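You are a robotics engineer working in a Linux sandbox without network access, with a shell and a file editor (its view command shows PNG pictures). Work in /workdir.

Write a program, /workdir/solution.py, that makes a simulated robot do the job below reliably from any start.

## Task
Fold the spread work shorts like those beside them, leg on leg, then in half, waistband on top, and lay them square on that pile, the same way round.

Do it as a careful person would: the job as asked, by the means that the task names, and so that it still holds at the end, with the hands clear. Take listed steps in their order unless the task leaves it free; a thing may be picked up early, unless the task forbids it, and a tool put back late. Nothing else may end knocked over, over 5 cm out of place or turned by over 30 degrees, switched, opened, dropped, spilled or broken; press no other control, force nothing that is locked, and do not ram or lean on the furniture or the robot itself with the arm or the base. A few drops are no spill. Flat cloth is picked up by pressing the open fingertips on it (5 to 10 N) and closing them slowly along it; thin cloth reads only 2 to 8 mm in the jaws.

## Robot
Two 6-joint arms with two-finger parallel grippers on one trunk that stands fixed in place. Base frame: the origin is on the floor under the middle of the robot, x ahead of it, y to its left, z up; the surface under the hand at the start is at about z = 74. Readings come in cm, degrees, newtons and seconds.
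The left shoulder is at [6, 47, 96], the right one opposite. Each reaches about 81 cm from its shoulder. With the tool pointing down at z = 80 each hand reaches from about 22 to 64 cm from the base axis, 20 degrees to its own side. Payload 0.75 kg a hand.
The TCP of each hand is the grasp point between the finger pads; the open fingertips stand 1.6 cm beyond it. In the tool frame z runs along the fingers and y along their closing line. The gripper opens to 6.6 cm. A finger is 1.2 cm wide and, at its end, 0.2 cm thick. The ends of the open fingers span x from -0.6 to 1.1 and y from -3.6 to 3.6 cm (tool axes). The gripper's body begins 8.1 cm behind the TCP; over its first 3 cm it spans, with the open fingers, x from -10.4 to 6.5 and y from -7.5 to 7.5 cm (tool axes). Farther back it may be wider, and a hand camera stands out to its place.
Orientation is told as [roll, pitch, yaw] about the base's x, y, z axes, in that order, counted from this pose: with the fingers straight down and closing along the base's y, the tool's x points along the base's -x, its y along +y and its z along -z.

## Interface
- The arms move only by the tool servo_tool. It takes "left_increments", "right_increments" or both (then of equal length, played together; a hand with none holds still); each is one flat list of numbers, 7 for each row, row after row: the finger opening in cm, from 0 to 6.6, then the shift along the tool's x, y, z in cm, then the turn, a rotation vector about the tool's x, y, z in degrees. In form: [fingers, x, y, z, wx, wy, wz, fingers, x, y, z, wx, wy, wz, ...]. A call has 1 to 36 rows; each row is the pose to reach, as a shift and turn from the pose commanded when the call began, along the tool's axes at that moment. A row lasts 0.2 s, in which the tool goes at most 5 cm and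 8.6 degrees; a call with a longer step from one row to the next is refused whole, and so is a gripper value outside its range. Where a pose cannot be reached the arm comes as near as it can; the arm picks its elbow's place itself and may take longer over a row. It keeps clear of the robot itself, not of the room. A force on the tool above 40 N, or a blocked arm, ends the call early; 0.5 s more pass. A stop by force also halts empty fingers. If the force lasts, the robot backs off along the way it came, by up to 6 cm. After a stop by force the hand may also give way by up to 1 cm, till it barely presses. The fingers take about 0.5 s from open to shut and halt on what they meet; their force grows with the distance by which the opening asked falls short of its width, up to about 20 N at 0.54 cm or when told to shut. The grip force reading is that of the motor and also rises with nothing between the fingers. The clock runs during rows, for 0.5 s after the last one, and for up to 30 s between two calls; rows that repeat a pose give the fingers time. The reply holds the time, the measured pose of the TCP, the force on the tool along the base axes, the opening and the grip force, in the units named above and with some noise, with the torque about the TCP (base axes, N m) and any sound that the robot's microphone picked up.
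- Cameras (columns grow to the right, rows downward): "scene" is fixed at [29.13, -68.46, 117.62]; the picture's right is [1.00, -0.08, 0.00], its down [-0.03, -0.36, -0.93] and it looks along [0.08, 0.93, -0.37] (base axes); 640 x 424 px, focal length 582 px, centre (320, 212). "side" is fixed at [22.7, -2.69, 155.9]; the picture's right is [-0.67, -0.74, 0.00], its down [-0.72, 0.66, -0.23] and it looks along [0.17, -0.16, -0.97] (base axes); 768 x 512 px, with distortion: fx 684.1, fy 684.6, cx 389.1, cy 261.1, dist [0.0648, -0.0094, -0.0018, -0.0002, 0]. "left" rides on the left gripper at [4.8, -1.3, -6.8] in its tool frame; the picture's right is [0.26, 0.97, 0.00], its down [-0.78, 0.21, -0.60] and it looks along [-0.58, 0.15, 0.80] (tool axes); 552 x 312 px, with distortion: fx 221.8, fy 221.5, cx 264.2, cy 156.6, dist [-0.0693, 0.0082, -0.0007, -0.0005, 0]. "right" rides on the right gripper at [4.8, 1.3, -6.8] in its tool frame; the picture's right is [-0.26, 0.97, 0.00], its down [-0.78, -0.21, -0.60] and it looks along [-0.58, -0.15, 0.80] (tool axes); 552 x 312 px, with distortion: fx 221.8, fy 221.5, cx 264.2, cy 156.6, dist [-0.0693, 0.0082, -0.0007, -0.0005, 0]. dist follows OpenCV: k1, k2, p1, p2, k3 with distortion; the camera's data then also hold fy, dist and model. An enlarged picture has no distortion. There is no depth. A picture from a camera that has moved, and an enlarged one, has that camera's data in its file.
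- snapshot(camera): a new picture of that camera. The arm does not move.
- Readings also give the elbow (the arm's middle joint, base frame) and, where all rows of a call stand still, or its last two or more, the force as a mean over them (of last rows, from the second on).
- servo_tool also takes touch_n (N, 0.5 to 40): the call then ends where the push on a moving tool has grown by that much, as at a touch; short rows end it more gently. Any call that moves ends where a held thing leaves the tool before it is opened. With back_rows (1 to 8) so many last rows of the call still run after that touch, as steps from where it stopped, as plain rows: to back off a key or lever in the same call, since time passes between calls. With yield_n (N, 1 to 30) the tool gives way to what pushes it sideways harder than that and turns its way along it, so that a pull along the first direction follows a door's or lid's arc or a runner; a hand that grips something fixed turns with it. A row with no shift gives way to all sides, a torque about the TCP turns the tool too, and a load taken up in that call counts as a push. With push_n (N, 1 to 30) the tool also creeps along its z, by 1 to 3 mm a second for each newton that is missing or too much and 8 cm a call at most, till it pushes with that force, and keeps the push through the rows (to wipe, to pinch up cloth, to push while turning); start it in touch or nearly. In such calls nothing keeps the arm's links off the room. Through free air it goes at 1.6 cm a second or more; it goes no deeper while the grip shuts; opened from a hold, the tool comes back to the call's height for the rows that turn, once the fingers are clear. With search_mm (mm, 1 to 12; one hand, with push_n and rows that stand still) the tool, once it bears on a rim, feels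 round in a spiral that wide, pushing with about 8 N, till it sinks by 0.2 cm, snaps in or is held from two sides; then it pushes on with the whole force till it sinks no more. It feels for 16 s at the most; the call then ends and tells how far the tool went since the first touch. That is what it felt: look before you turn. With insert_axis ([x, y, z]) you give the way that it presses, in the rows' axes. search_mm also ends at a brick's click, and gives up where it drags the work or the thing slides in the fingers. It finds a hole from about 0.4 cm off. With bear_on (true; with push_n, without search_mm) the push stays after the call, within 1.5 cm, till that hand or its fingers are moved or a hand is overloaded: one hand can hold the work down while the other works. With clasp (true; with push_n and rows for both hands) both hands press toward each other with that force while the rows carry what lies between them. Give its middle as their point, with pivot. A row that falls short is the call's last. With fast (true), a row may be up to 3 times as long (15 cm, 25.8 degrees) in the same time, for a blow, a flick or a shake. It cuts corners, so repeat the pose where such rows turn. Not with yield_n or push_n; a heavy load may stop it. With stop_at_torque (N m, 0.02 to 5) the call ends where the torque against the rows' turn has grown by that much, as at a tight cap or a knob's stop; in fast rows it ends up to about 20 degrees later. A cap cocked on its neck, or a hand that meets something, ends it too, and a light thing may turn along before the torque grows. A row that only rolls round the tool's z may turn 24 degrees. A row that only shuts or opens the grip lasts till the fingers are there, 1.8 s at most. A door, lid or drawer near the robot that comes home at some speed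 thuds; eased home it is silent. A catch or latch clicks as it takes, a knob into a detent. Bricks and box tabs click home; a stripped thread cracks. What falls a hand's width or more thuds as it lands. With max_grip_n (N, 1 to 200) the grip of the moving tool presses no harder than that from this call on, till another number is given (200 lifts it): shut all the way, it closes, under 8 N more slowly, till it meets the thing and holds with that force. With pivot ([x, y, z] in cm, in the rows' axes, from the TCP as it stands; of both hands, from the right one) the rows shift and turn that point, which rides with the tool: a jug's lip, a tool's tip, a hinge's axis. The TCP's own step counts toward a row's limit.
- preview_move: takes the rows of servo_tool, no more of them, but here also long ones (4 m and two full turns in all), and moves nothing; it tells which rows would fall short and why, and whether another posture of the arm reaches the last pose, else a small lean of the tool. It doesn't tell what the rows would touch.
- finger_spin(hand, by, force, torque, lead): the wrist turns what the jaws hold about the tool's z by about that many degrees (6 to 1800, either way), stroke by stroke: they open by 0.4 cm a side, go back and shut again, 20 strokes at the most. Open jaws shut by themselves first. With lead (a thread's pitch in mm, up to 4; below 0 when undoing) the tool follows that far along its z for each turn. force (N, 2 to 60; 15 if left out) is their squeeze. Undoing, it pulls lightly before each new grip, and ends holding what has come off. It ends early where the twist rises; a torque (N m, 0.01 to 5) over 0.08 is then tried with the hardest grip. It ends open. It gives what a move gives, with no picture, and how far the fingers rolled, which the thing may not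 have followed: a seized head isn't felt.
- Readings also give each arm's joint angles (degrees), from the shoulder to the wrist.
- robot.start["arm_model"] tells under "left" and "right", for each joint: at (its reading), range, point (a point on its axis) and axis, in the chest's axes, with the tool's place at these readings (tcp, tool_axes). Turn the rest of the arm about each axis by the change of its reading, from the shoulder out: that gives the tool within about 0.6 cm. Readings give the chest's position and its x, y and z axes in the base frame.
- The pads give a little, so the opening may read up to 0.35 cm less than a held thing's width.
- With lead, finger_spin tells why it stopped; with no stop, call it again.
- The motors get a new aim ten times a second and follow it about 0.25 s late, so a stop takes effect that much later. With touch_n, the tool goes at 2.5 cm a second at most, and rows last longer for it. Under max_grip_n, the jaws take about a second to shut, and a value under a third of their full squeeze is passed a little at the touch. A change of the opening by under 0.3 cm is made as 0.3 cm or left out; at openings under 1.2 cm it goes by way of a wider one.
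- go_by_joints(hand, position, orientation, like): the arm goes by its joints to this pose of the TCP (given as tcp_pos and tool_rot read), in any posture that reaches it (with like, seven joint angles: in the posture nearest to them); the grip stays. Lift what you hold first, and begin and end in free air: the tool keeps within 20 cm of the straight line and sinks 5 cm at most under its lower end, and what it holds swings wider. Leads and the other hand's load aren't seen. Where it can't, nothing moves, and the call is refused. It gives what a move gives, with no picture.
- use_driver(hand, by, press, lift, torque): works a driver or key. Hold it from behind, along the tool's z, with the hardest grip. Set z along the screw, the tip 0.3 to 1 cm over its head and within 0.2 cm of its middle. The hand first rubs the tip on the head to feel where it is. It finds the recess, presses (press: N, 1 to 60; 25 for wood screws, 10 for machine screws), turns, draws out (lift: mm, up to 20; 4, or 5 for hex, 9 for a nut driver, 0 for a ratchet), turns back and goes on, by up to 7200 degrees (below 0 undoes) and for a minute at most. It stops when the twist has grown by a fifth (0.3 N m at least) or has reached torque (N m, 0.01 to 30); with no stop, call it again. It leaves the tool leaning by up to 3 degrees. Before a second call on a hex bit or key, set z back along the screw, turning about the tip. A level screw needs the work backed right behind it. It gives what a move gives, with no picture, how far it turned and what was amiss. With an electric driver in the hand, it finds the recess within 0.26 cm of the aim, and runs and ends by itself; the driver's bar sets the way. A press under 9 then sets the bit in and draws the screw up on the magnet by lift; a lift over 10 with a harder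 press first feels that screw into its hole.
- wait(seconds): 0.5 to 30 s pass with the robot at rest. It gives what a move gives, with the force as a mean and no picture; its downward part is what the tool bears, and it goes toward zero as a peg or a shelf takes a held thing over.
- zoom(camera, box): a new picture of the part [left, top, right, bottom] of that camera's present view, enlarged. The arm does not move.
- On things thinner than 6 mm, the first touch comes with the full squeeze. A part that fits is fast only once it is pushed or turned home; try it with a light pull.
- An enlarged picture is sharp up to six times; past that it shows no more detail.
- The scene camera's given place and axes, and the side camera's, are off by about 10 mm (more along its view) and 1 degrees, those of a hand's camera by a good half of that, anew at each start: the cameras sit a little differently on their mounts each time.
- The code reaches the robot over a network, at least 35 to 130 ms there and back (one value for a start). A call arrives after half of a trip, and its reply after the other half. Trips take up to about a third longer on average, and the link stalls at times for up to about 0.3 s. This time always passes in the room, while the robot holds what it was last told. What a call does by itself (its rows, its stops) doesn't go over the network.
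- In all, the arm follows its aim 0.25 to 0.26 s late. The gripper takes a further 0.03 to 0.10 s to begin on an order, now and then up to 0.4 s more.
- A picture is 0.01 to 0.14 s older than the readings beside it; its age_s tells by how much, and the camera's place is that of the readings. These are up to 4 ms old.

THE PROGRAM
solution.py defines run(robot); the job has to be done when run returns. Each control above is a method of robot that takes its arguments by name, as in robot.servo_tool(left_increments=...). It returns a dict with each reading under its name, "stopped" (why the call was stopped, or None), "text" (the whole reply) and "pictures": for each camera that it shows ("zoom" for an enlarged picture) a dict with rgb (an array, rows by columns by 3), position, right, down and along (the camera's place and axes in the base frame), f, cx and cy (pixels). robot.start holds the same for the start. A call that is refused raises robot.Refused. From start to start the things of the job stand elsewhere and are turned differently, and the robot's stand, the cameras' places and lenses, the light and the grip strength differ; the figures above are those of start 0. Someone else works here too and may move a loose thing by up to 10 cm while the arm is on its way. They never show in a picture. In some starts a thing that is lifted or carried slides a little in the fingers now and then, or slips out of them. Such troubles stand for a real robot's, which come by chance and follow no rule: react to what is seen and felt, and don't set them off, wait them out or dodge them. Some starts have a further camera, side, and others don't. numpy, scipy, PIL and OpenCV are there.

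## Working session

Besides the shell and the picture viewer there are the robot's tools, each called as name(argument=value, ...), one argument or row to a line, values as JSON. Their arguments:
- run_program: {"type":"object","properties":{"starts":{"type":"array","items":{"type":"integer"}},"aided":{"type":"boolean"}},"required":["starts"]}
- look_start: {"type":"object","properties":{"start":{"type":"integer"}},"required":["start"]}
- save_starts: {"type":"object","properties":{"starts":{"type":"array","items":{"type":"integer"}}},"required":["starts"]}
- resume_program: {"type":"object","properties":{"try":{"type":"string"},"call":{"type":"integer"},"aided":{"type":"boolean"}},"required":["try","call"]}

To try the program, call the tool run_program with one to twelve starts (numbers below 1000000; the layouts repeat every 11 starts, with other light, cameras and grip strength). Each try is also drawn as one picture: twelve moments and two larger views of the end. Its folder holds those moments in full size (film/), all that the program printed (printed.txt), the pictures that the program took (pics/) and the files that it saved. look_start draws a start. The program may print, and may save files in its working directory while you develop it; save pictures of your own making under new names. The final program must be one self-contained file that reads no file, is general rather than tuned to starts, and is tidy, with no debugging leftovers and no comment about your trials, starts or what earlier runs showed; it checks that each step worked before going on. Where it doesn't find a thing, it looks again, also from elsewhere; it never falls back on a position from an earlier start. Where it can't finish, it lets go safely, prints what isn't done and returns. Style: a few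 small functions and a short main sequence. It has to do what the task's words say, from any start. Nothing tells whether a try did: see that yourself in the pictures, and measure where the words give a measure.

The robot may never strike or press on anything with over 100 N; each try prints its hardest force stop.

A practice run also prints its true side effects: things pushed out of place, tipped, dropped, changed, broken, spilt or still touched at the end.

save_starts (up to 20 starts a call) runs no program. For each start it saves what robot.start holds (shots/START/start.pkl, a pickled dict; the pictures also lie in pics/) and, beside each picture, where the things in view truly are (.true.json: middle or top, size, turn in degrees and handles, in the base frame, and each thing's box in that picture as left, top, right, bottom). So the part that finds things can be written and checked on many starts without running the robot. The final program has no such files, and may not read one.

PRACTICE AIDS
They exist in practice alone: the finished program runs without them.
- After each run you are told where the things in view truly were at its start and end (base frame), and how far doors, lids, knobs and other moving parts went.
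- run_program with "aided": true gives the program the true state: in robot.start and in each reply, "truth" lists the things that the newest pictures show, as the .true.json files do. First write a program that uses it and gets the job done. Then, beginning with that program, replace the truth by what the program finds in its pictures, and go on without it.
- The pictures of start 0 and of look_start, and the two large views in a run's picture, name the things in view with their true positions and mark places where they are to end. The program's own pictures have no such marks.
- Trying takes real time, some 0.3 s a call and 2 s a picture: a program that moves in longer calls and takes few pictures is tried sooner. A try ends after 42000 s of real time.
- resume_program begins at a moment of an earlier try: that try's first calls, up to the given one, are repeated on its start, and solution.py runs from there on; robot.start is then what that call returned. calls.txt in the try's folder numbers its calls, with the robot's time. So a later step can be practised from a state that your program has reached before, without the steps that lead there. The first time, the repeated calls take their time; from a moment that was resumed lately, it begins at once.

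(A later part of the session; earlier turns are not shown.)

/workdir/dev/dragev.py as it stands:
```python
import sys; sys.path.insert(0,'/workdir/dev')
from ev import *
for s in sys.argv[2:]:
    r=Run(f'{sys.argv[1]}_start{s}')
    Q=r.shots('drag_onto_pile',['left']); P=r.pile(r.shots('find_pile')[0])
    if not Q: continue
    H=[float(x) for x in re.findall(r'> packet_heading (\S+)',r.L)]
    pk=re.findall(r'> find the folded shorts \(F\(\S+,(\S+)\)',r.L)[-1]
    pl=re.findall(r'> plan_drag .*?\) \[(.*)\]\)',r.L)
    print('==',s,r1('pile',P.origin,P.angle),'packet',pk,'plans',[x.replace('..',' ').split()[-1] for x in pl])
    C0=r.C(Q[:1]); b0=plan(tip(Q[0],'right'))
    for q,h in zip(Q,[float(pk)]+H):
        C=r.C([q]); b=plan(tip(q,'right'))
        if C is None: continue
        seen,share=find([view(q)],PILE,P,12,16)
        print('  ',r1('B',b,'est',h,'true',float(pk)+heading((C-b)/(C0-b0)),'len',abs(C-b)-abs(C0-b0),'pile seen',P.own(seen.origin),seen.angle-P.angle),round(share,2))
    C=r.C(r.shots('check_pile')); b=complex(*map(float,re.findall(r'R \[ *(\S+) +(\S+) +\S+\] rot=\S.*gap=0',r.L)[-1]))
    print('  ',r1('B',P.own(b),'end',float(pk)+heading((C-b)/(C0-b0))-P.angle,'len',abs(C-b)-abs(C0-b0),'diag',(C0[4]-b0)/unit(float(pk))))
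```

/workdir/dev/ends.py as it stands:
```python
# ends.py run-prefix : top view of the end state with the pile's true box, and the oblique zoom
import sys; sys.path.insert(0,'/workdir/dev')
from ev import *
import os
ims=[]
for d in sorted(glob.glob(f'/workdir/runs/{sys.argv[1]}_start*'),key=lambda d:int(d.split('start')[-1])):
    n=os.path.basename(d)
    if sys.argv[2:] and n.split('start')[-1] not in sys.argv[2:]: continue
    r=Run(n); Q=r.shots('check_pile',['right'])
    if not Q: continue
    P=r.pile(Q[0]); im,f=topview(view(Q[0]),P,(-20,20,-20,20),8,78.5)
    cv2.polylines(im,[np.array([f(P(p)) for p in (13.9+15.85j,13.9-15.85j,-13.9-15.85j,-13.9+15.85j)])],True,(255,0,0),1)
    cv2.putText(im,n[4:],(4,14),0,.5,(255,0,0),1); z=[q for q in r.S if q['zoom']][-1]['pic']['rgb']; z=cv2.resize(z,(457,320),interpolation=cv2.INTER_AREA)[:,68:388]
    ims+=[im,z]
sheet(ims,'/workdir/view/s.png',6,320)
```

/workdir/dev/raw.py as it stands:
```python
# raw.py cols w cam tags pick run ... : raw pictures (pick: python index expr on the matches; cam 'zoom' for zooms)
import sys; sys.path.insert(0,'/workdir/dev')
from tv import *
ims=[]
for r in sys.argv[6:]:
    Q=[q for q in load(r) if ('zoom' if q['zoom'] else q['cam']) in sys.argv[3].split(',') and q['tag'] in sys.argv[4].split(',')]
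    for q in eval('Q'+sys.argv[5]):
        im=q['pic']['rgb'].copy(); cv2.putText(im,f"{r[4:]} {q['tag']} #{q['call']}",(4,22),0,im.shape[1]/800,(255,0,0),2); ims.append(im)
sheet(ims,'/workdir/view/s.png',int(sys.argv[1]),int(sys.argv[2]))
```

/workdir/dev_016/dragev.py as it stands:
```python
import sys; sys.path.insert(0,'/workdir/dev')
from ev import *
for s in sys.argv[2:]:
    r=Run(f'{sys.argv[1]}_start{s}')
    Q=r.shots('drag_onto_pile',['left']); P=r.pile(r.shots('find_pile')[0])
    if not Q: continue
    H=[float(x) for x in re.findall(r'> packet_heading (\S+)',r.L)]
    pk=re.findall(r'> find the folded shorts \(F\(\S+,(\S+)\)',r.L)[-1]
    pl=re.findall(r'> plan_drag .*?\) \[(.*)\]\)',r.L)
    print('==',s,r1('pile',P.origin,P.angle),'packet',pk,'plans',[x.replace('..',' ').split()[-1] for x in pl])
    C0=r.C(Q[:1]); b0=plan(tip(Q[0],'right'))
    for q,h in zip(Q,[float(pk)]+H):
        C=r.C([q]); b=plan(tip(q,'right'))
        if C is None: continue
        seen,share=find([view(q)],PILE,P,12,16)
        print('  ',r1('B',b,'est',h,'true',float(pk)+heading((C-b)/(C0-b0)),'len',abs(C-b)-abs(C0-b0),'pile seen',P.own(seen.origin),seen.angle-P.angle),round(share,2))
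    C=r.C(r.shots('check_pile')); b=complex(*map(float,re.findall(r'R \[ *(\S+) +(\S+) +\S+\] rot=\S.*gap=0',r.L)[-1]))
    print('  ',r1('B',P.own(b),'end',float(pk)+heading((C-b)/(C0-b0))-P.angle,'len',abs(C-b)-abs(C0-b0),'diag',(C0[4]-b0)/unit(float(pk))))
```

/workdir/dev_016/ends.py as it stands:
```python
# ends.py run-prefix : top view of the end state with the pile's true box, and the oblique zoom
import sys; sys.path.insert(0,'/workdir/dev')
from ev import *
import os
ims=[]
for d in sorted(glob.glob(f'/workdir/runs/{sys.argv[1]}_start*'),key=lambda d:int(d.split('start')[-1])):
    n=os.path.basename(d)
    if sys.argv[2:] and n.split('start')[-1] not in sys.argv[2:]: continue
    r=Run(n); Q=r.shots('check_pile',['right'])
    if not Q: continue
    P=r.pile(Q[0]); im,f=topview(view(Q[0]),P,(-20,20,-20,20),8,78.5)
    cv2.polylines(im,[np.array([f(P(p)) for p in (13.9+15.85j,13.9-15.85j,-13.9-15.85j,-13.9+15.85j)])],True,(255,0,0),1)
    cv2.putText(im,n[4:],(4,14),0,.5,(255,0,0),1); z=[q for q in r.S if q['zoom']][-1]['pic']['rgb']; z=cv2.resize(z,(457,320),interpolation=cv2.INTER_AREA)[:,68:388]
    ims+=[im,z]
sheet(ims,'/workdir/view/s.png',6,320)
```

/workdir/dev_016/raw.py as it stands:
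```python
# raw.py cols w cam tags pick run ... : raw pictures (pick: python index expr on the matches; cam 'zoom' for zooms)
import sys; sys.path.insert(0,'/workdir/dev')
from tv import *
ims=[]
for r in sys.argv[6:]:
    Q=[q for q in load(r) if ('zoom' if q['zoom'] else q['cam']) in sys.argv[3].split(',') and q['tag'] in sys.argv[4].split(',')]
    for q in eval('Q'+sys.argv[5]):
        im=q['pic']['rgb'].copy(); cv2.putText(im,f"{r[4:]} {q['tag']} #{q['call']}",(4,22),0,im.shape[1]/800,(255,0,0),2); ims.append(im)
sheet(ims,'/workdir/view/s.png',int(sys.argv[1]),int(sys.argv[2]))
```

run_program(
  starts=[11,12,13,14,15,16,17,18,8,9,10,19],
  aided=true,
)

```text
start 11: the program ran to its end; ended at 127 s after 90 calls; force stops 0; side effects: none; picture: runs/017_start11/film.png
truly, at the start (base frame, cm): blue work shorts middle [46.3, -8.0, 74.3], its own corners (two of the hem, then the upper outer ends) [[22.5, 23.7, 74.7], [22.5, -39.7, 74.6], [70.4, -27.9, 74.7], [70.4, 11.4, 75.1]], the middle of its top edge [70.5, -8.0, 74.2], 100% lying open
truly, at the end (base frame, cm): blue work shorts middle [50.8, -57.8, 78.1], its own corners (two of the hem, then the upper outer ends) [[56.3, -72.9, 77.3], [58.4, -74.4, 77.7], [66.8, -63.2, 77.4], [64.1, -64.4, 80.3]], the middle of its top edge [66.5, -46.0, 79.6], 31% lying open; folded blue shorts middle [53.7, -60.1, 76.4], turned -95.0 degrees; folded blue shorts middle [51.7, -59.5, 74.8], turned -97.0 degrees

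start 12: the program ran to its end; ended at 126 s after 91 calls; force stops 0; side effects: none; picture: runs/017_start12/film.png
truly, at the start (base frame, cm): blue work shorts middle [51.3, 12.0, 74.3], its own corners (two of the hem, then the upper outer ends) [[27.5, 43.7, 74.7], [27.5, -19.7, 74.6], [75.4, -7.9, 74.7], [75.4, 31.4, 75.1]], the middle of its top edge [75.5, 12.0, 74.2], 100% lying open; folded blue shorts middle [55.5, -39.8, 76.4], turned -75.0 degrees; folded blue shorts middle [53.5, -39.5, 74.8], turned -77.0 degrees
truly, at the end (base frame, cm): blue work shorts middle [54.2, -39.7, 78.2], its own corners (two of the hem, then the upper outer ends) [[62.0, -54.1, 77.2], [64.4, -54.4, 77.4], [70.8, -40.2, 77.2], [69.8, -42.6, 79.2]], the middle of its top edge [66.9, -24.1, 79.2], 32% lying open; folded blue shorts middle [55.5, -39.9, 76.4], turned -75.0 degrees; folded blue shorts middle [53.5, -39.5, 74.8], turned -77.0 degrees
The job is not done: the shorts do not lie square on the pile

start 13: the program ran to its end; ended at 122 s after 91 calls; force stops 0; side effects: none; picture: runs/017_start13/film.png
truly, at the start (base frame, cm): blue work shorts middle [46.3, 12.0, 74.3], its own corners (two of the hem, then the upper outer ends) [[22.5, 43.7, 74.7], [22.5, -19.7, 74.6], [70.5, -7.8, 74.7], [70.4, 31.5, 75.1]], the middle of its top edge [70.5, 12.0, 74.2], 100% lying open
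truly, at the end (base frame, cm): blue work shorts middle [48.7, -41.2, 78.2], its own corners (two of the hem, then the upper outer ends) [[49.9, -58.4, 77.4], [50.3, -58.9, 78.5], [63.5, -49.1, 77.1], [59.7, -52.0, 79.3]], the middle of its top edge [66.6, -34.6, 79.6], 31% lying open; folded blue shorts middle [49.2, -42.5, 76.4], turned -105.0 degrees; folded blue shorts middle [48.1, -41.2, 74.8], turned -107.0 degrees

start 14: the program ran to its end; ended at 126 s after 90 calls; force stops 0; side effects: none; picture: runs/017_start14/film.png
truly, at the start (base frame, cm): blue work shorts middle [42.6, 2.1, 74.3], its own corners (two of the hem, then the upper outer ends) [[19.0, 33.9, 74.6], [18.7, -29.5, 74.6], [66.6, -17.9, 74.7], [66.8, 21.4, 75.1]], the middle of its top edge [66.8, 2.0, 74.2], 100% lying open; folded blue shorts middle [41.8, -58.3, 76.4], turned -78.0 degrees; folded blue shorts middle [40.1, -58.1, 74.8], turned -80.0 degrees
truly, at the end (base frame, cm): blue work shorts middle [32.9, -64.0, 90.9], its own corners (two of the hem, then the upper outer ends) [[26.0, -63.0, 79.2], [39.9, -75.6, 76.0], [41.1, -57.7, 77.3], [41.0, -63.4, 83.1]], the middle of its top edge [34.5, -50.2, 86.6], 13% lying open; folded blue shorts middle [41.8, -58.3, 76.4], turned -78.0 degrees; folded blue shorts middle [40.1, -58.1, 74.8], turned -80.0 degrees
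The job is not done: the shorts do not lie square on the pile

start 15: the program ran to its end; ended at 121 s after 91 calls; force stops 0; side effects: none; picture: runs/017_start15/film.png
truly, at the start (base frame, cm): blue work shorts middle [51.3, 12.0, 74.3], its own corners (two of the hem, then the upper outer ends) [[27.5, 43.7, 74.7], [27.5, -19.7, 74.6], [75.4, -7.9, 74.7], [75.4, 31.4, 75.1]], the middle of its top edge [75.5, 12.0, 74.2], 100% lying open
truly, at the end (base frame, cm): blue work shorts middle [49.3, -41.4, 78.0], its own corners (two of the hem, then the upper outer ends) [[55.6, -56.0, 77.3], [57.9, -57.3, 77.4], [65.7, -44.7, 77.4], [63.8, -47.4, 79.2]], the middle of its top edge [64.2, -28.6, 79.5], 32% lying open; folded blue shorts middle [52.0, -43.3, 76.4], turned -89.0 degrees; folded blue shorts middle [50.0, -43.6, 74.8], turned -92.0 degrees

start 16: the program ran to its end; ended at 136 s after 92 calls; force stops 0; side effects: none; picture: runs/017_start16/film.png
truly, at the start (base frame, cm): blue work shorts middle [46.3, 7.0, 74.3], its own corners (two of the hem, then the upper outer ends) [[22.5, 38.7, 74.7], [22.5, -24.7, 74.6], [70.4, -12.9, 74.7], [70.4, 26.4, 75.1]], the middle of its top edge [70.5, 7.0, 74.2], 100% lying open
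truly, at the end (base frame, cm): blue work shorts middle [51.3, -45.4, 78.0], its own corners (two of the hem, then the upper outer ends) [[52.2, -64.2, 77.1], [53.2, -64.4, 78.0], [68.2, -48.5, 77.5], [64.4, -52.0, 80.1]], the middle of its top edge [67.8, -34.5, 78.6], 33% lying open; folded blue shorts middle [54.0, -48.7, 76.4], turned -105.0 degrees; folded blue shorts middle [53.0, -47.3, 74.8], turned -108.0 degrees

start 17: the program ran to its end; ended at 131 s after 91 calls; force stops 0; side effects: none; picture: runs/017_start17/film.png
truly, at the start (base frame, cm): blue work shorts middle [43.1, 7.4, 74.3], its own corners (two of the hem, then the upper outer ends) [[19.8, 39.4, 74.7], [18.9, -24.0, 74.6], [67.0, -12.8, 74.7], [67.5, 26.5, 75.1]], the middle of its top edge [67.3, 7.0, 74.2], 100% lying open
truly, at the end (base frame, cm): blue work shorts middle [37.5, -51.4, 78.1], its own corners (two of the hem, then the upper outer ends) [[43.6, -67.5, 77.4], [43.8, -69.4, 78.1], [54.9, -51.8, 77.5], [52.0, -55.5, 79.7]], the middle of its top edge [51.1, -37.3, 79.8], 32% lying open; folded blue shorts middle [41.3, -52.9, 76.4], turned -86.0 degrees; folded blue shorts middle [39.4, -52.9, 74.8], turned -88.0 degrees

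start 18: the program ran to its end; ended at 127 s after 90 calls; force stops 0; side effects: work shorts is still touched; picture: runs/017_start18/film.png
truly, at the start (base frame, cm): blue work shorts middle [46.3, 7.0, 74.3], its own corners (two of the hem, then the upper outer ends) [[22.5, 38.7, 74.7], [22.5, -24.7, 74.6], [70.4, -12.9, 74.7], [70.4, 26.4, 75.1]], the middle of its top edge [70.5, 7.0, 74.2], 100% lying open
truly, at the end (base frame, cm): blue work shorts middle [41.1, -45.6, 85.7], its own corners (two of the hem, then the upper outer ends) [[30.9, -35.2, 88.8], [37.7, -57.9, 77.3], [58.0, -53.5, 77.5], [47.2, -48.0, 89.0]], the middle of its top edge [49.5, -47.0, 79.4], 20% lying open; folded blue shorts middle [49.7, -45.9, 76.4], turned -109.0 degrees; folded blue shorts middle [49.0, -44.3, 74.8], turned -112.0 degrees

start 8: the program ran to its end; ended at 130 s after 90 calls; force stops 0; side effects: none; picture: runs/017_start8/film.png
truly, at the start (base frame, cm): blue work shorts middle [46.3, -8.0, 74.3], its own corners (two of the hem, then the upper outer ends) [[22.5, 23.7, 74.7], [22.5, -39.7, 74.6], [70.4, -27.9, 74.7], [70.4, 11.4, 75.1]], the middle of its top edge [70.5, -8.0, 74.2], 100% lying open; folded blue shorts middle [43.8, -64.2, 76.4], turned -89.0 degrees; folded blue shorts middle [41.8, -64.4, 74.8], turned -92.0 degrees
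truly, at the end (base frame, cm): blue work shorts middle [41.4, -63.0, 78.2], its own corners (two of the hem, then the upper outer ends) [[47.3, -78.1, 77.3], [49.5, -79.2, 77.6], [57.4, -66.7, 77.4], [55.0, -68.7, 79.6]], the middle of its top edge [56.1, -50.6, 79.8], 32% lying open; folded blue shorts middle [43.8, -64.2, 76.4], turned -89.0 degrees; folded blue shorts middle [41.8, -64.4, 74.8], turned -92.0 degrees

start 9: the program ran to its end; ended at 130 s after 90 calls; force stops 0; side effects: none; picture: runs/017_start9/film.png
truly, at the start (base frame, cm): blue work shorts middle [46.3, 7.0, 74.3], its own corners (two of the hem, then the upper outer ends) [[22.5, 38.7, 74.7], [22.5, -24.7, 74.6], [70.5, -12.8, 74.7], [70.4, 26.5, 75.1]], the middle of its top edge [70.5, 7.0, 74.2], 100% lying open
truly, at the end (base frame, cm): blue work shorts middle [41.2, -45.3, 78.2], its own corners (two of the hem, then the upper outer ends) [[45.6, -61.5, 77.4], [48.0, -61.9, 78.0], [56.5, -50.8, 77.4], [54.4, -52.6, 79.5]], the middle of its top edge [57.2, -34.1, 79.4], 31% lying open; folded blue shorts middle [43.6, -47.4, 76.4], turned -97.0 degrees; folded blue shorts middle [41.8, -46.6, 74.8], turned -100.0 degrees

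start 10: the program ran to its end; ended at 130 s after 91 calls; force stops 0; side effects: none; picture: runs/017_start10/film.png
truly, at the start (base frame, cm): blue work shorts middle [46.3, 7.0, 74.3], its own corners (two of the hem, then the upper outer ends) [[22.5, 38.7, 74.7], [22.5, -24.7, 74.6], [70.5, -12.8, 74.7], [70.4, 26.5, 75.1]], the middle of its top edge [70.5, 7.0, 74.2], 100% lying open
truly, at the end (base frame, cm): blue work shorts middle [38.5, -41.1, 78.1], its own corners (two of the hem, then the upper outer ends) [[41.4, -56.5, 77.3], [43.8, -58.2, 77.6], [53.6, -48.6, 77.4], [51.6, -49.3, 79.3]], the middle of its top edge [55.4, -31.2, 79.5], 31% lying open; folded blue shorts middle [40.9, -44.2, 76.4], turned -99.0 degrees; folded blue shorts middle [39.3, -43.2, 74.8], turned -101.0 degrees

start 19: the program ran to its end; ended at 135 s after 91 calls; force stops 0; side effects: none; picture: runs/017_start19/film.png
truly, at the start (base frame, cm): blue work shorts middle [46.3, -8.0, 74.3], its own corners (two of the hem, then the upper outer ends) [[22.5, 23.7, 74.7], [22.5, -39.7, 74.6], [70.4, -27.9, 74.7], [70.4, 11.4, 75.1]], the middle of its top edge [70.5, -8.0, 74.2], 100% lying open; folded blue shorts middle [43.8, -64.2, 76.4], turned -89.0 degrees; folded blue shorts middle [41.8, -64.4, 74.8], turned -92.0 degrees
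truly, at the end (base frame, cm): blue work shorts middle [40.2, -61.4, 78.3], its own corners (two of the hem, then the upper outer ends) [[44.6, -70.2, 77.9], [45.0, -80.2, 76.9], [57.3, -61.6, 77.4], [54.0, -64.8, 80.2]], the middle of its top edge [54.1, -47.1, 78.5], 31% lying open; folded blue shorts middle [43.8, -64.2, 76.4], turned -89.0 degrees; folded blue shorts middle [41.8, -64.4, 74.8], turned -92.0 degrees
```

```bash
cd /workdir; for s in 11 12 13 14 15 16 17 18 8 9 10 19; do echo == $(head -1 runs/017_start$s/log.txt); grep -E "RESULT|PATTED|PRINT|stopped|short by|> excess the pile" runs/017_start$s/log.txt | sed -E 's/F\([^)]*\),[^)]*\)//' | cut -c1-330; done
```

```text
== start 11 {'TOP': (20.5, 94.5)}
> excess the pile 2.4
RESULT  [ 3.7-12.5j  5.9-13.8j 13.4 -1.9j 10.8 -3.5j 11.7+15.2j] rect [  5.9-13.8j  11.8+15.9j -15.2+14.5j -13.2-13.7j] [77.7 78.8 80.6 77.6] mid (-3+2j) top 81.2
PATTED  [ 3.7-12.5j  5.9-13.8j 13.3 -1.9j 10.7 -3.4j 11.5+15.2j] rect [  5.9-13.8j  11.6+16.j  -15.3+14.7j -14.6-12.7j] [77.7 78.9 79.5 79.2] mid (-3.1+2j) top 80.3
== start 12 {}
> excess the pile 4.1
PRINT The job is not done: the shorts do not lie square on the pile
  #78 t=110.0 (1.8) n=6 L [ 35.4   5.8 117.9] rot=[  5 -17 -76] F=[-1 -1 -5] gap=6.6 n=6 R [ 44.  -43.1 116.1] rot=[-2  8 29] F=[-12  -2  -9] gap=6.58  ['right hand out of reach, approached as far as the arm can: row 6 (row 6: joint 5 at its end (1 is at the shoulder); short by 2.5 cm and 1.0 degrees)']
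RESULT  [ 2.6-15.4j  4.8-16.3j 14.7 -4.2j 13.1 -6.3j 15.1+12.3j] rect [-13.5-14.j    4.8-16.3j  15. +13.2j -11.2+14.j ] [79.7 77.4 78.8 80.5] mid (-1.2+0.5j) top 81.5
PATTED  [ 2.6-15.4j  4.8-16.3j 14.7 -4.2j 13.1 -6.3j 15.1+12.3j] rect [-14.3-14.2j   4.8-16.3j  15. +13.2j -12.3+13.1j] [77.9 77.4 78.8 78.4] mid (-1.2+0.5j) top 80.3
== start 13 {'NIP': 3.2, 'NIP_INSET': 1.3, 'NIP_PUSH': 7}
> excess the pile 3.5
RESULT  [ 4.8-15.2j  5.3-15.6j 15.5 -2.7j 12.6 -6.5j 14.8+12.1j] rect [  5.3-15.6j  14.8+14.j  -11.1+14.9j -12.1-14.j ] [78.5 78.8 79.3 78.8] mid (-0.8+1.1j) top 81.5
PATTED  [ 4.8-15.2j  5.3-15.6j 15.5 -2.7j 12.6 -6.5j 14.8+12.1j] rect [  5.3-15.6j  14.8+14.j  -11.3+14.9j -14.2-12.6j] [78.5 78.8 79.1 78.8] mid (-0.8+1.1j) top 80.3
== start 14 {'TOP': (20.5, 94.5)}
> excess the pile 4.6
PRINT The job is not done: the shorts do not lie square on the pile
RESULT  [ 3.3-16.2j  5.4-17.6j 14.8 -6.j  12.  -8.1j 15.5+10.j ] rect [-13.4-14.9j   5.4-17.6j  15.5+11.5j -11.3+12.8j] [78.4 76.4 77.9 79.8] mid (-0.9-0.5j) top 80.9
PATTED  [-16.2 +0.6j  -5.2-16.5j   0.  +0.1j  -2.  -4.8j  -3.4 +9.3j] rect [ -5.2-16.5j  -2.4 +7.5j  -5.8+10.6j -21.9 -7.7j] [75.8 86.8 86.  89.2] mid (-9.7-3.5j) top 109.1
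== start 15 {'TOP': (20.5, 94.5), 'NIP': 3.2, 'NIP_INSET': 1.3, 'NIP_PUSH': 7}
> excess the pile 2.9
RESULT  [ 3.4-12.8j  5.7-14.1j 13.7 -1.6j 11.7 -4.3j 12.5+14.5j] rect [-13.1-14.3j   5.7-14.1j  12.5+15.8j -13.8+15.3j] [79.3 77.4 78.2 79.1] mid (-2.7+1.9j) top 80.8
PATTED  [ 3.4-12.8j  5.7-14.1j 13.7 -1.6j 11.7 -4.3j 12.5+14.5j] rect [-13.1-14.3j   5.7-14.1j  12.5+15.8j -14. +15.3j] [79.1 77.4 78.2 79. ] mid (-2.7+1.9j) top 80.6
== start 16 {'TOP': (23.5, 98.5)}
> excess the pile 3.7
RESULT  [ 2.3-15.4j  3.3-15.4j 13.7 +3.9j 11.  -0.5j  9.7+17.3j] rect [  3.3-15.4j   9.3+19.1j -15.3+14.5j -13.9-15.j ] [78.  76.5 78.2 79.7] mid (-3.5+2.5j) top 80.6
PATTED  [ 2.3-15.4j  3.3-15.4j 13.7 +3.9j 10.9 -0.5j  9.7+17.3j] rect [  3.3-15.4j   9.3+19.1j -15.5+14.5j -14. -15.j ] [78.  76.5 77.9 79.4] mid (-3.5+2.5j) top 80.3
== start 17 {}
> excess the pile 3.1
RESULT  [ 1.3-14.7j  1.3-16.6j 13.6 +0.1j 10.5 -3.3j 10.9+14.9j] rect [-14.9-14.6j   1.3-16.6j  11.1+16.7j -15.3+13.9j] [79.2 78.1 78.  78.7] mid (-3.7+1.8j) top 81.0
PATTED  [ 1.3-14.7j  1.3-16.6j 13.6 +0.1j 10.5 -3.3j 10.9+14.9j] rect [-15. -14.6j   1.3-16.6j  11.1+16.7j -15.4+13.9j] [79.  78.1 78.  78.5] mid (-3.7+1.8j) top 80.8
== start 18 {'TOP': (20.5, 94.5)}
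> excess the pile 2.1
RESULT  [ 4. -15.7j  5.2-15.8j 13.7 -2.5j 10.5 -4.7j 12.3+13.5j] rect [  5.2-15.8j  12.4+15.j  -13.3+13.5j -14.5-13.1j] [77.9 78.4 79.3 79.6] mid (-2.4+1.1j) top 81.0
PATTED  [-21.4 +3.4j  -7.4-15.3j  10.3 -4.5j  -1.5 -3.1j   0.1 -1.3j] rect [ 10.3 -4.5j   7.8 +4.4j -21.4 +3.4j -16.3-14.j ] [77.5 78.2 88.7 78.1] mid (-8.2-2.6j) top 110.4
== start 8 {}
> excess the pile 2.2
RESULT  [ 3.3-14.j   5.4-15.1j 13.6 -2.7j 11.1 -4.7j 12.5+13.4j] rect [-13.4-14.7j   5.4-15.1j  12.5+14.7j -13.9+14.1j] [78.1 77.6 78.3 79.5] mid (-2.4+1.2j) top 80.8
PATTED  [ 3.3-14.j   5.4-15.1j 13.6 -2.7j 11.1 -4.7j 12.5+13.4j] rect [-13.5-14.7j   5.4-15.1j  12.5+14.7j -14.1+14.1j] [77.9 77.6 78.3 79.2] mid (-2.4+1.2j) top 80.6
== start 9 {'TOP': (23.5, 98.5)}
> excess the pile 2.4
RESULT  [ 3.7-13.8j  6.1-13.9j 13.2 -1.8j 11.4 -3.8j 12. +14.9j] rect [  6.1-13.9j  11.7+15.6j -14.8+14.1j -13.1-14.1j] [78.  77.9 78.4 77.8] mid (-2.6+1.8j) top 80.5
PATTED  [ 3.7-13.8j  6.1-13.9j 13.2 -1.8j 11.4 -3.8j 11.9+14.9j] rect [  6.1-13.9j  11.7+15.6j -14.9+14.1j -14.4-13.1j] [78.  77.9 78.3 79.9] mid (-2.6+1.8j) top 80.2
== start 10 {'TOP': (23.5, 98.5), 'NIP': 3.2, 'NIP_INSET': 1.3, 'NIP_PUSH': 7}
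  #57 t=77.7 (3.9) n=14 L [44.4 21.8 74.7] rot=[  0 -25 -93] F=[-2  1  3] gap=2.12 n=14 R [43.7  2.4 75. ] rot=[ -4 -24  94] F=[9 9 0] gap=2.04 push ['stopped in row 10 (right hand): the held thing left the tool; the commanded pose is now the measured one']
> excess the pile 2.0
RESULT  [ 2.4-12.1j  5.1-13.4j 13.2 -2.4j 11.4 -3.4j 12.3+15.1j] rect [  5.1-13.4j  12.3+15.6j -14.3+16.1j -14.5-12.4j] [77.6 78.6 78.8 78.2] mid (-2.9+2.7j) top 80.9
PATTED  [ 2.4-12.1j  5.1-13.4j 13.2 -2.4j 11.4 -3.4j 12.3+15.1j] rect [  5.1-13.4j  12.3+15.6j -14.3+16.1j -14.5-12.5j] [77.6 78.6 78.6 77.8] mid (-2.9+2.7j) top 80.9
== start 19 {'TOP': (23.5, 98.5)}
> excess the pile 3.2
RESULT  [ 0.7 -6.j   0.9-16.j  13.5 +2.4j 10.3 -0.8j 10.6+16.9j] rect [-15.6-11.1j   0.9-16.j   10.3+18.4j -14.2+14.8j] [79.7 76.9 77.3 79.6] mid (-3.6+2.9j) top 81.4
PATTED  [ 0.7 -6.j   0.9-16.j  13.5 +2.4j 10.2 -0.8j 10.6+16.9j] rect [-15.7-11.2j   0.9-16.j   10.3+18.5j -14.3+14.7j] [79.5 76.9 77.3 79. ] mid (-3.6+2.9j) top 81.2
```

```bash
cd /workdir; sed -i "s/z=\[q for q in r.S if q\['zoom'\]\]\[-1\]/z=[q for q in r.S if q['zoom']][0]/" dev/ends.py; python3 dev/ends.py 017
```

```text
(no output)
```

View /workdir/view/s.png

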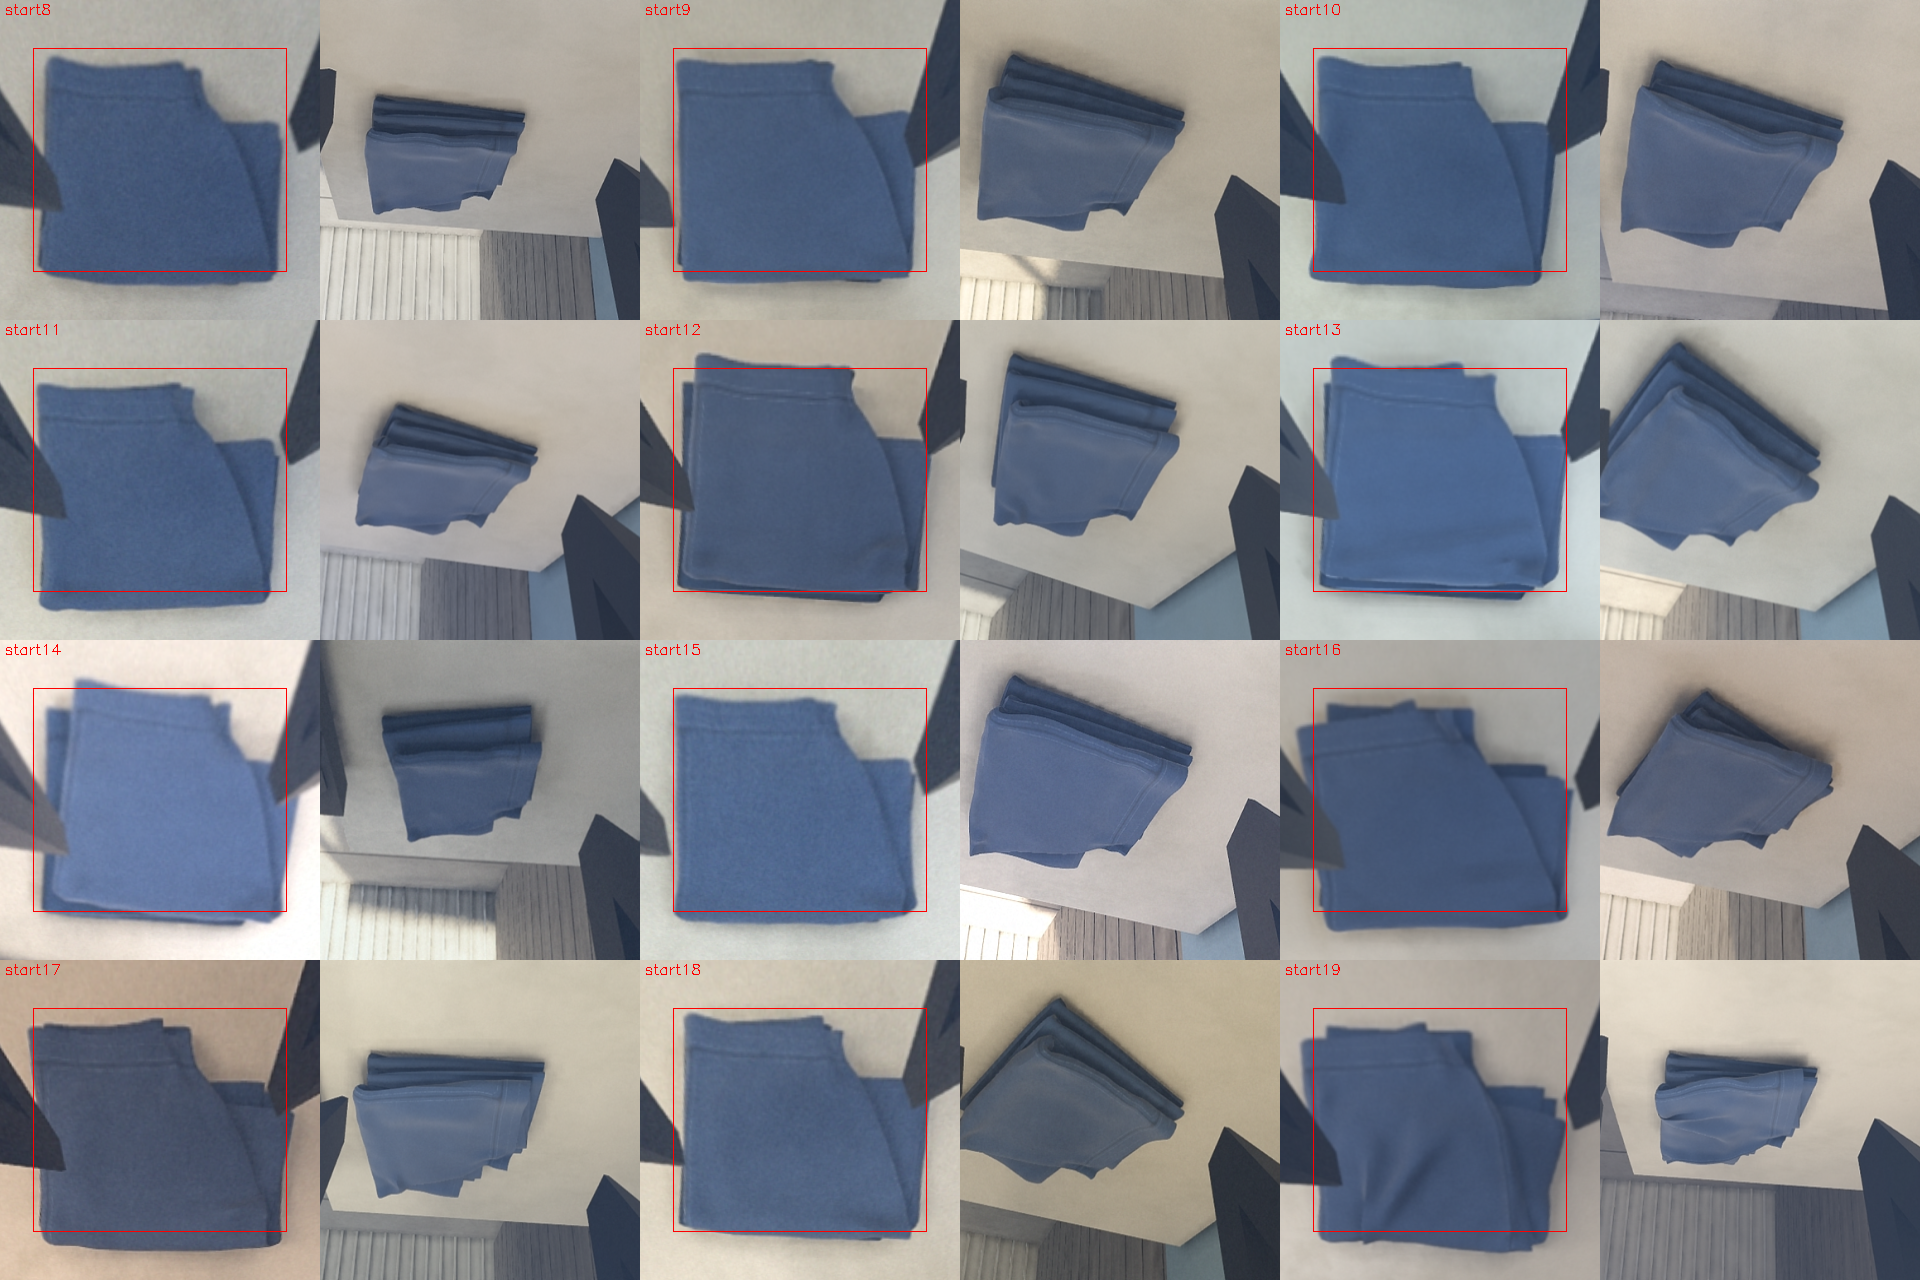

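```bash
cd /workdir; sed -i "s/b=complex(\*map(float,re.findall(r'R \\\\\[ \*(\\\\S+) +(\\\\S+) +\\\\S+\\\\\] rot=\\\\S.\*gap=0',r.L)\[-1\]))/b=complex(*map(float,re.findall(r'R \\\\[ *(\\\\S+) +(\\\\S+) +\\\\S+ *\\\\] rot=\\\\S[^LR]*gap=0',r.L)[-1]))/" dev/dragev.py; sed -i "s/,'pile seen',P.own(seen.origin),seen.angle-P.angle),round(share,2))/))/; /seen,share=find/d; s/,'plans',\[x.replace.*$/,re.findall(r'> find_pile (.*)',r.L),re.findall(r'> find the folded shorts (.*)',r.L))/" dev/dragev.py; python3 dev/dragev.py 017 8 9 10 11 12 13 14 15 16 17 18 19 | sed -E 's/ len \[[^]]*\]$//'
```

```text
== 8 pile (44.1-64.7j) 1.0 packet 9.6 ['F((43.6-64.6j),0.6)'] ['(F((61.6+19.8j),9.6) 1.0)']
   B (40.9-7.5j) est 9.6 true [9.6 9.6 9.6 9.6 9.6]
   B (52.2-46.4j) est 41.1 true [41.7 40.  41.2 41.2 42.2]
   B (47.8-60.2j) est 28.9 true [39.3 28.6 26.6 26.3 26.9]
   B (39.8-67.8j) est 9.9 true [17.7 12.4  9.9  8.9  9.2]
   B (-12.9-9.2j) end [ 8.1  2.2 -0.6 -0.7 -2.1] len [5.8 0.6 1.5 0.5 0.7] diag (24.1+23j)
== 9 pile (43.2-47.8j) -7.4 packet 7.6 ['F((43.1-47.6j),-7.7)'] ['(F((62.9+21j),7.6) 1.0)']
   B (41.2-7.4j) est 7.6 true [7.6 7.6 7.6 7.6 7.6]
   B (52-32.5j) est 39.6 true [42.1 36.6 39.  38.6 40.4]
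   B (46.7-45.8j) est 20.1 true [33.8 24.2 20.9 20.7 21.5]
   B (38.3-51.3j) est 0.5 true [5.7 5.1 3.9 2.1 2.8]
   B (-12.8-9.9j) end [ 4.7  3.4  1.  -0.  -0.7] len [3.7 1.1 1.  0.1 0.4] diag (24.3+24.8j)
== 10 pile (41.5-44j) -8.7 packet 8.6 ['F((41.3-43.9j),-8.7)'] ['(F((63+20.8j),8.6) 1.0)']
   B (40.7-6j) est 8.6 true [8.6 8.6 8.6 8.6 8.6]
   B (50.2-26.4j) est 39.7 true [38.6 39.6 40.7 40.9 41.4]
   B (45.4-40.3j) est 25.5 true [34.4 29.  25.7 26.2 25.5]
   B (36.2-47.1j) est 5.6 true [12.8 10.8  8.2  6.9  6.1]
   B (-13.9-9.1j) end [9.  6.7 3.4 2.1 0.5] len [5.1 0.8 0.9 0.3 1.2] diag (25.5+23.2j)
== 11 pile (54.4-59.7j) -4.2 packet 7.6 ['F((53.9-59.8j),-4.2)'] ['(F((63.3+20.4j),7.6) 1.0)']
   B (41.1-7.8j) est 7.6 true [7.6 7.6 7.6 7.6 7.6]
   B (62.1-42.4j) est 48.6 true [47.7 49.5 51.9 52.  54. ]
   B (57.2-57.7j) est 28.7 true [32.4 33.3 28.5 29.6 29.2]
   B (48.8-64.7j) est 9.0 true [ 2.8 13.3 11.8  9.4 10.6]
   B (-13.7-10.1j) end [-4.9  5.6  2.7  1.6  1.3] len [6.6 1.5 1.2 1.1 1. ] diag (25.3+24j)
== 12 pile (55.8-40.3j) 14.2 packet 3.5 ['F((55.7-40.2j),14.3)'] ['(F((63.3+19.2j),3.5) 1.0)']
   B (40.8-7.5j) est 3.5 true [3.5 3.5 3.5 3.5 3.5]
   B (56.4-23.5j) est 53.7 true [42.9 44.6 46.  45.9 47.9]
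   B (59.7-36j) est 39.7 true [48.3 44.9 40.1 39.8 40.4]
   B (53-44.5j) est 16.5 true [27.8 20.9 17.3 16.8 16.9]
   B (-11.6-10j) end [ 5.8 -1.4 -5.8 -6.4 -7.4] len [3.5 1.9 1.1 0.7 0.7] diag (23.1+24.9j)
== 13 pile (49.2-42.4j) -14.9 packet 8.0 ['F((49.2-42.3j),-14.6)'] ['(F((61.1+19.8j),8.0) 1.0)']
   B (41.1-7.3j) est 8.0 true [8. 8. 8. 8. 8.]
   B (58.8-28.3j) est 47.1 true [45.  45.4 48.2 47.8 50.1]
   B (56.2-40.7j) est 25.8 true [32.8 29.2 25.9 25.9 26.3]
   B (46.6-45.9j) est -2.6 true [ 4.   1.8 -1.  -0.8 -1.3]
   B (-11.1-9.3j) end [-0.1 -0.3 -3.8 -3.7 -5.7] len [4.2 0.7 1.6 1.1 1.3] diag (22.7+23j)
== 14 pile (42.9-58.2j) 12.1 packet 7.8 ['F((42.3-58.5j),12.3)'] ['(F((62.7+20.2j),7.8) 1.0)']
   B (41-7.7j) est 7.8 true [7.8 7.8 7.8 7.8 7.8]
   B (46.5-37.9j) est 27.5 true [26.8 29.2 31.3 30.9 33.2]
   B (43.3-53.8j) est 32.7 true [28.4 26.9 24.7 24.3 25.4]
   B (40.2-63.7j) est 26.9 true [24.8 21.  19.3 18.2 19.2]
   B (-13.1-9.7j) end [-1.3 -5.1 -8.4 -9.  -9.3] len [3.1 1.7 1.2 1.  0.7] diag (24.6+23.6j)
== 15 pile (52.6-43j) 1.8 packet 8.4 ['F((52.4-42.6j),1.7)'] ['(F((62.6+20.8j),8.4) 1.0)']
   B (41-7.7j) est 8.4 true [8.4 8.4 8.4 8.4 8.4]
   B (55.2-26.5j) est 51.3 true [40.8 43.3 46.4 46.3 48.7]
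   B (56.3-40.2j) est 36.2 true [42.1 39.8 36.4 35.9 36.4]
   B (47.6-48.2j) est 14.2 true [13.1 15.6 14.9 13.1 12.9]
   B (-13-9.7j) end [ 0.5  3.3  0.7 -0.2 -1.2] len [4.3 1.5 0.9 0.1 0.4] diag (24.7+24.4j)
== 16 pile (53.6-49.2j) -15.0 packet 12.7 ['F((53.2-49.2j),-15.5)'] ['(F((60.9+22.9j),12.7) 1.0)']
   B (40.9-7.5j) est 12.7 true [12.7 12.7 12.7 12.7 12.7]
   B (63-36.7j) est 57.7 true [57.2 55.5 57.7 57.4 58.4]
   B (57.7-47.9j) est 34.0 true [46.8 39.5 34.8 33.9 32.8]
   B (48.2-55.3j) est 11.6 true [15.8 17.7 14.6 11.9 11.5]
   B (-13.5-11.1j) end [13.1 14.8 10.5  8.7  6.8] len [4.3 2.2 2.8 1.2 1.4] diag (25.3+24.5j)
== 17 pile (42.7-52j) 5.0 packet 12.0 ['F((42.6-51.9j),5.2)'] ['(F((61.4+22.4j),12.0) 1.0)']
   B (40.9-8j) est 12.0 true [12. 12. 12. 12. 12.]
   B (46.7-34.6j) est 34.9 true [34.  33.7 37.  36.5 38.1]
   B (44.7-49.1j) est 29.6 true [36.1 33.5 30.4 29.7 31.1]
   B (37.1-56.3j) est 12.3 true [15.4 17.2 14.7 13.5 14.8]
   B (-13.8-10.2j) end [5.1 6.2 2.7 2.6 2.2] len [4.5 1.1 0.4 0.4 0.2] diag (25.4+24j)
== 18 pile (50.5-45.5j) -18.6 packet 8.7 ['F((50.6-45.4j),-18.6)'] ['(F((62.3+20j),8.7) 1.0)']
   B (41.2-7.4j) est 8.7 true [8.7 8.7 8.7 8.7 8.7]
   B (61.2-31.6j) est 50.6 true [46.9 49.7 52.8 52.6 54.8]
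   B (55.7-44.5j) est 24.0 true [35.5 26.3 23.6 24.7 24.6]
   B (45.6-50.2j) est -3.2 true [-0.7  1.9  0.6 -1.1 -0.5]
   B (-12.5-9.1j) end [-4.8  0.9 -0.7 -0.9 -1.4] len [6.7 1.1 0.3 0.2 0.2] diag (24.1+23j)
== 19 pile (44-64.9j) 0.6 packet 13.9 ['F((43.4-65j),0.2)'] ['(F((61.1+21.8j),13.9) 1.0)']
   B (40.7-8j) est 13.9 true [13.9 13.9 13.9 13.9 13.9]
   B (50.2-46.1j) est 45.9 true [43.3 42.5 45.5 45.4 46. ]
   B (46-60.9j) est 33.7 true [58.1 41.1 33.9 34.6 33.5]
   B (37.3-69.9j) est 15.3 true [42.6 23.1 18.4 16.8 16.9]
   B (-14.6-9.7j) end [31.7 11.7  6.8  7.4  5.5] len [3.1 1.1 2.2 1.7 2. ] diag (26.1+22.8j)
```

```bash
cd /workdir; python3 dev/raw.py 3 600 right,zoom end "[-2:]" 017_start{14,18}; sed -n '/RESULT/,$p' runs/017_start18/log.txt | cut -c1-150 | grep "^  #"; for s in 8 9 10 11 12 13 14 15 16 17 18 19; do echo $s $(sed -n '/> find_pile/,/> fold_in_half/p' runs/017_start$s/log.txt | grep -E "^  #" | tail -n +4 | grep -oE "gap=[0-9.]+" | sed 's/gap=//' | paste -d/ - - | tr '\n' ' ') $(grep -E "take_half" runs/017_start$s/log.txt); done
```

```text
  #80 t=114.5 (3.0) n=10 R [ 43.4 -31.9  82.3] rot=[ -1   0 -18] F=[2 0 3] gap=6.58  
  #81 t=115.3 (0.8) n=1 R [ 43.  -32.1  80.8] rot=[ -2   1 -18] F=[2 2 4] gap=6.58  
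  #82 t=117.7 (2.4) n=9 R [ 43.1 -32.2  78.6] rot=[ -2   0 -18] F=[1 2 4] gap=6.58 push 
  #83 t=118.7 (1.0) n=2 R [ 42.4 -32.5  84.4] rot=[ -3   2 -18] F=[-1  0 -5] gap=6.58  
  #84 t=120.9 (2.2) n=8 R [ 38.2 -49.2  82.5] rot=[  0   0 -18] F=[2 1 4] gap=6.58  
  #85 t=121.7 (0.8) n=1 R [ 37.4 -49.3  80.8] rot=[ -1   1 -18] F=[2 2 3] gap=6.58  
  #86 t=124.1 (2.4) n=9 R [ 37.2 -49.4  78.8] rot=[ -1   2 -18] F=[1 0 3] gap=6.58 push 
  #87 t=125.1 (1.0) n=2 R [ 36.6 -49.3  85.1] rot=[ -2   3 -18] F=[-1  1 -5] gap=6.58  
  #88 t=127.0 (1.9) n=6 R [ 39.5 -41.9 109.3] rot=[ 0  9 -5] F=[-9 -1 -8] gap=6.58  
8 0.86/0.74 0.7/0.74 0.7/0.7 0.7/0.7 0.66/0.62 6.55/ > take_half_fold (F((45.3+22.4j),-2.0) 19.1)
9 0.76/0.85 0.74/0.83 0.72/0.77 0.7/0.76 0.7/0.68 6.61/ > take_half_fold (F((44.1+22j),-2.8) 19.1)
10 2.12/2.04 1.17/0.85 0.73/0.84 0.73/0.82 0.72/0.82 0.72/0.8 6.6/ > take_half_fold (F((44.9+21.3j),-1.8) 17.7)
11 0.79/0.83 0.76/0.83 0.76/0.79 0.72/0.76 0.76/0.76 6.59/ > take_half_fold (F((45.2+22.7j),-1.2) 19.6)
12 0.69/0.62 0.67/0.6 0.67/0.6 0.64/0.6 0.62/0.57 6.6/ > take_half_fold (F((45.8+22.3j),-1.3) 19.3)
13 0.97/0.95 0.78/0.94 0.78/0.88 0.75/0.83 0.75/0.83 6.6/ > take_half_fold (F((44.5+21.4j),-4.5) 19.2)
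14 0.68/0.68 0.65/0.65 0.68/0.62 0.65/0.62 0.65/0.62 6.57/ > take_half_fold (F((44.8+22.2j),-2.6) 19.5)
15 0.9/0.78 0.72/0.72 0.72/0.72 0.72/0.7 0.72/0.7 6.61/ > take_half_fold (F((45+21.3j),-3.2) 19.5)
16 0.85/0.7 0.72/0.68 0.72/0.66 0.68/0.62 0.69/0.45 6.59/ > take_half_fold (F((44.4+19.5j),-6.3) 19.2)
17 0.7/0.7 0.68/0.68 0.68/0.68 0.68/0.64 0.64/0.62 6.56/ > take_half_fold (F((43.9+20.2j),-7.4) 19.6)
18 0.75/0.83 0.7/0.81 0.7/0.78 0.7/0.75 0.7/0.73 6.6/ > take_half_fold (F((45.1+21.9j),-3.3) 19.2)
19 0.78/0.7 0.73/0.69 0.73/0.66 0.72/0.53 0.72/0.48 6.6/ > take_half_fold (F((44.7+20.9j),-6.6) 19.6)
```

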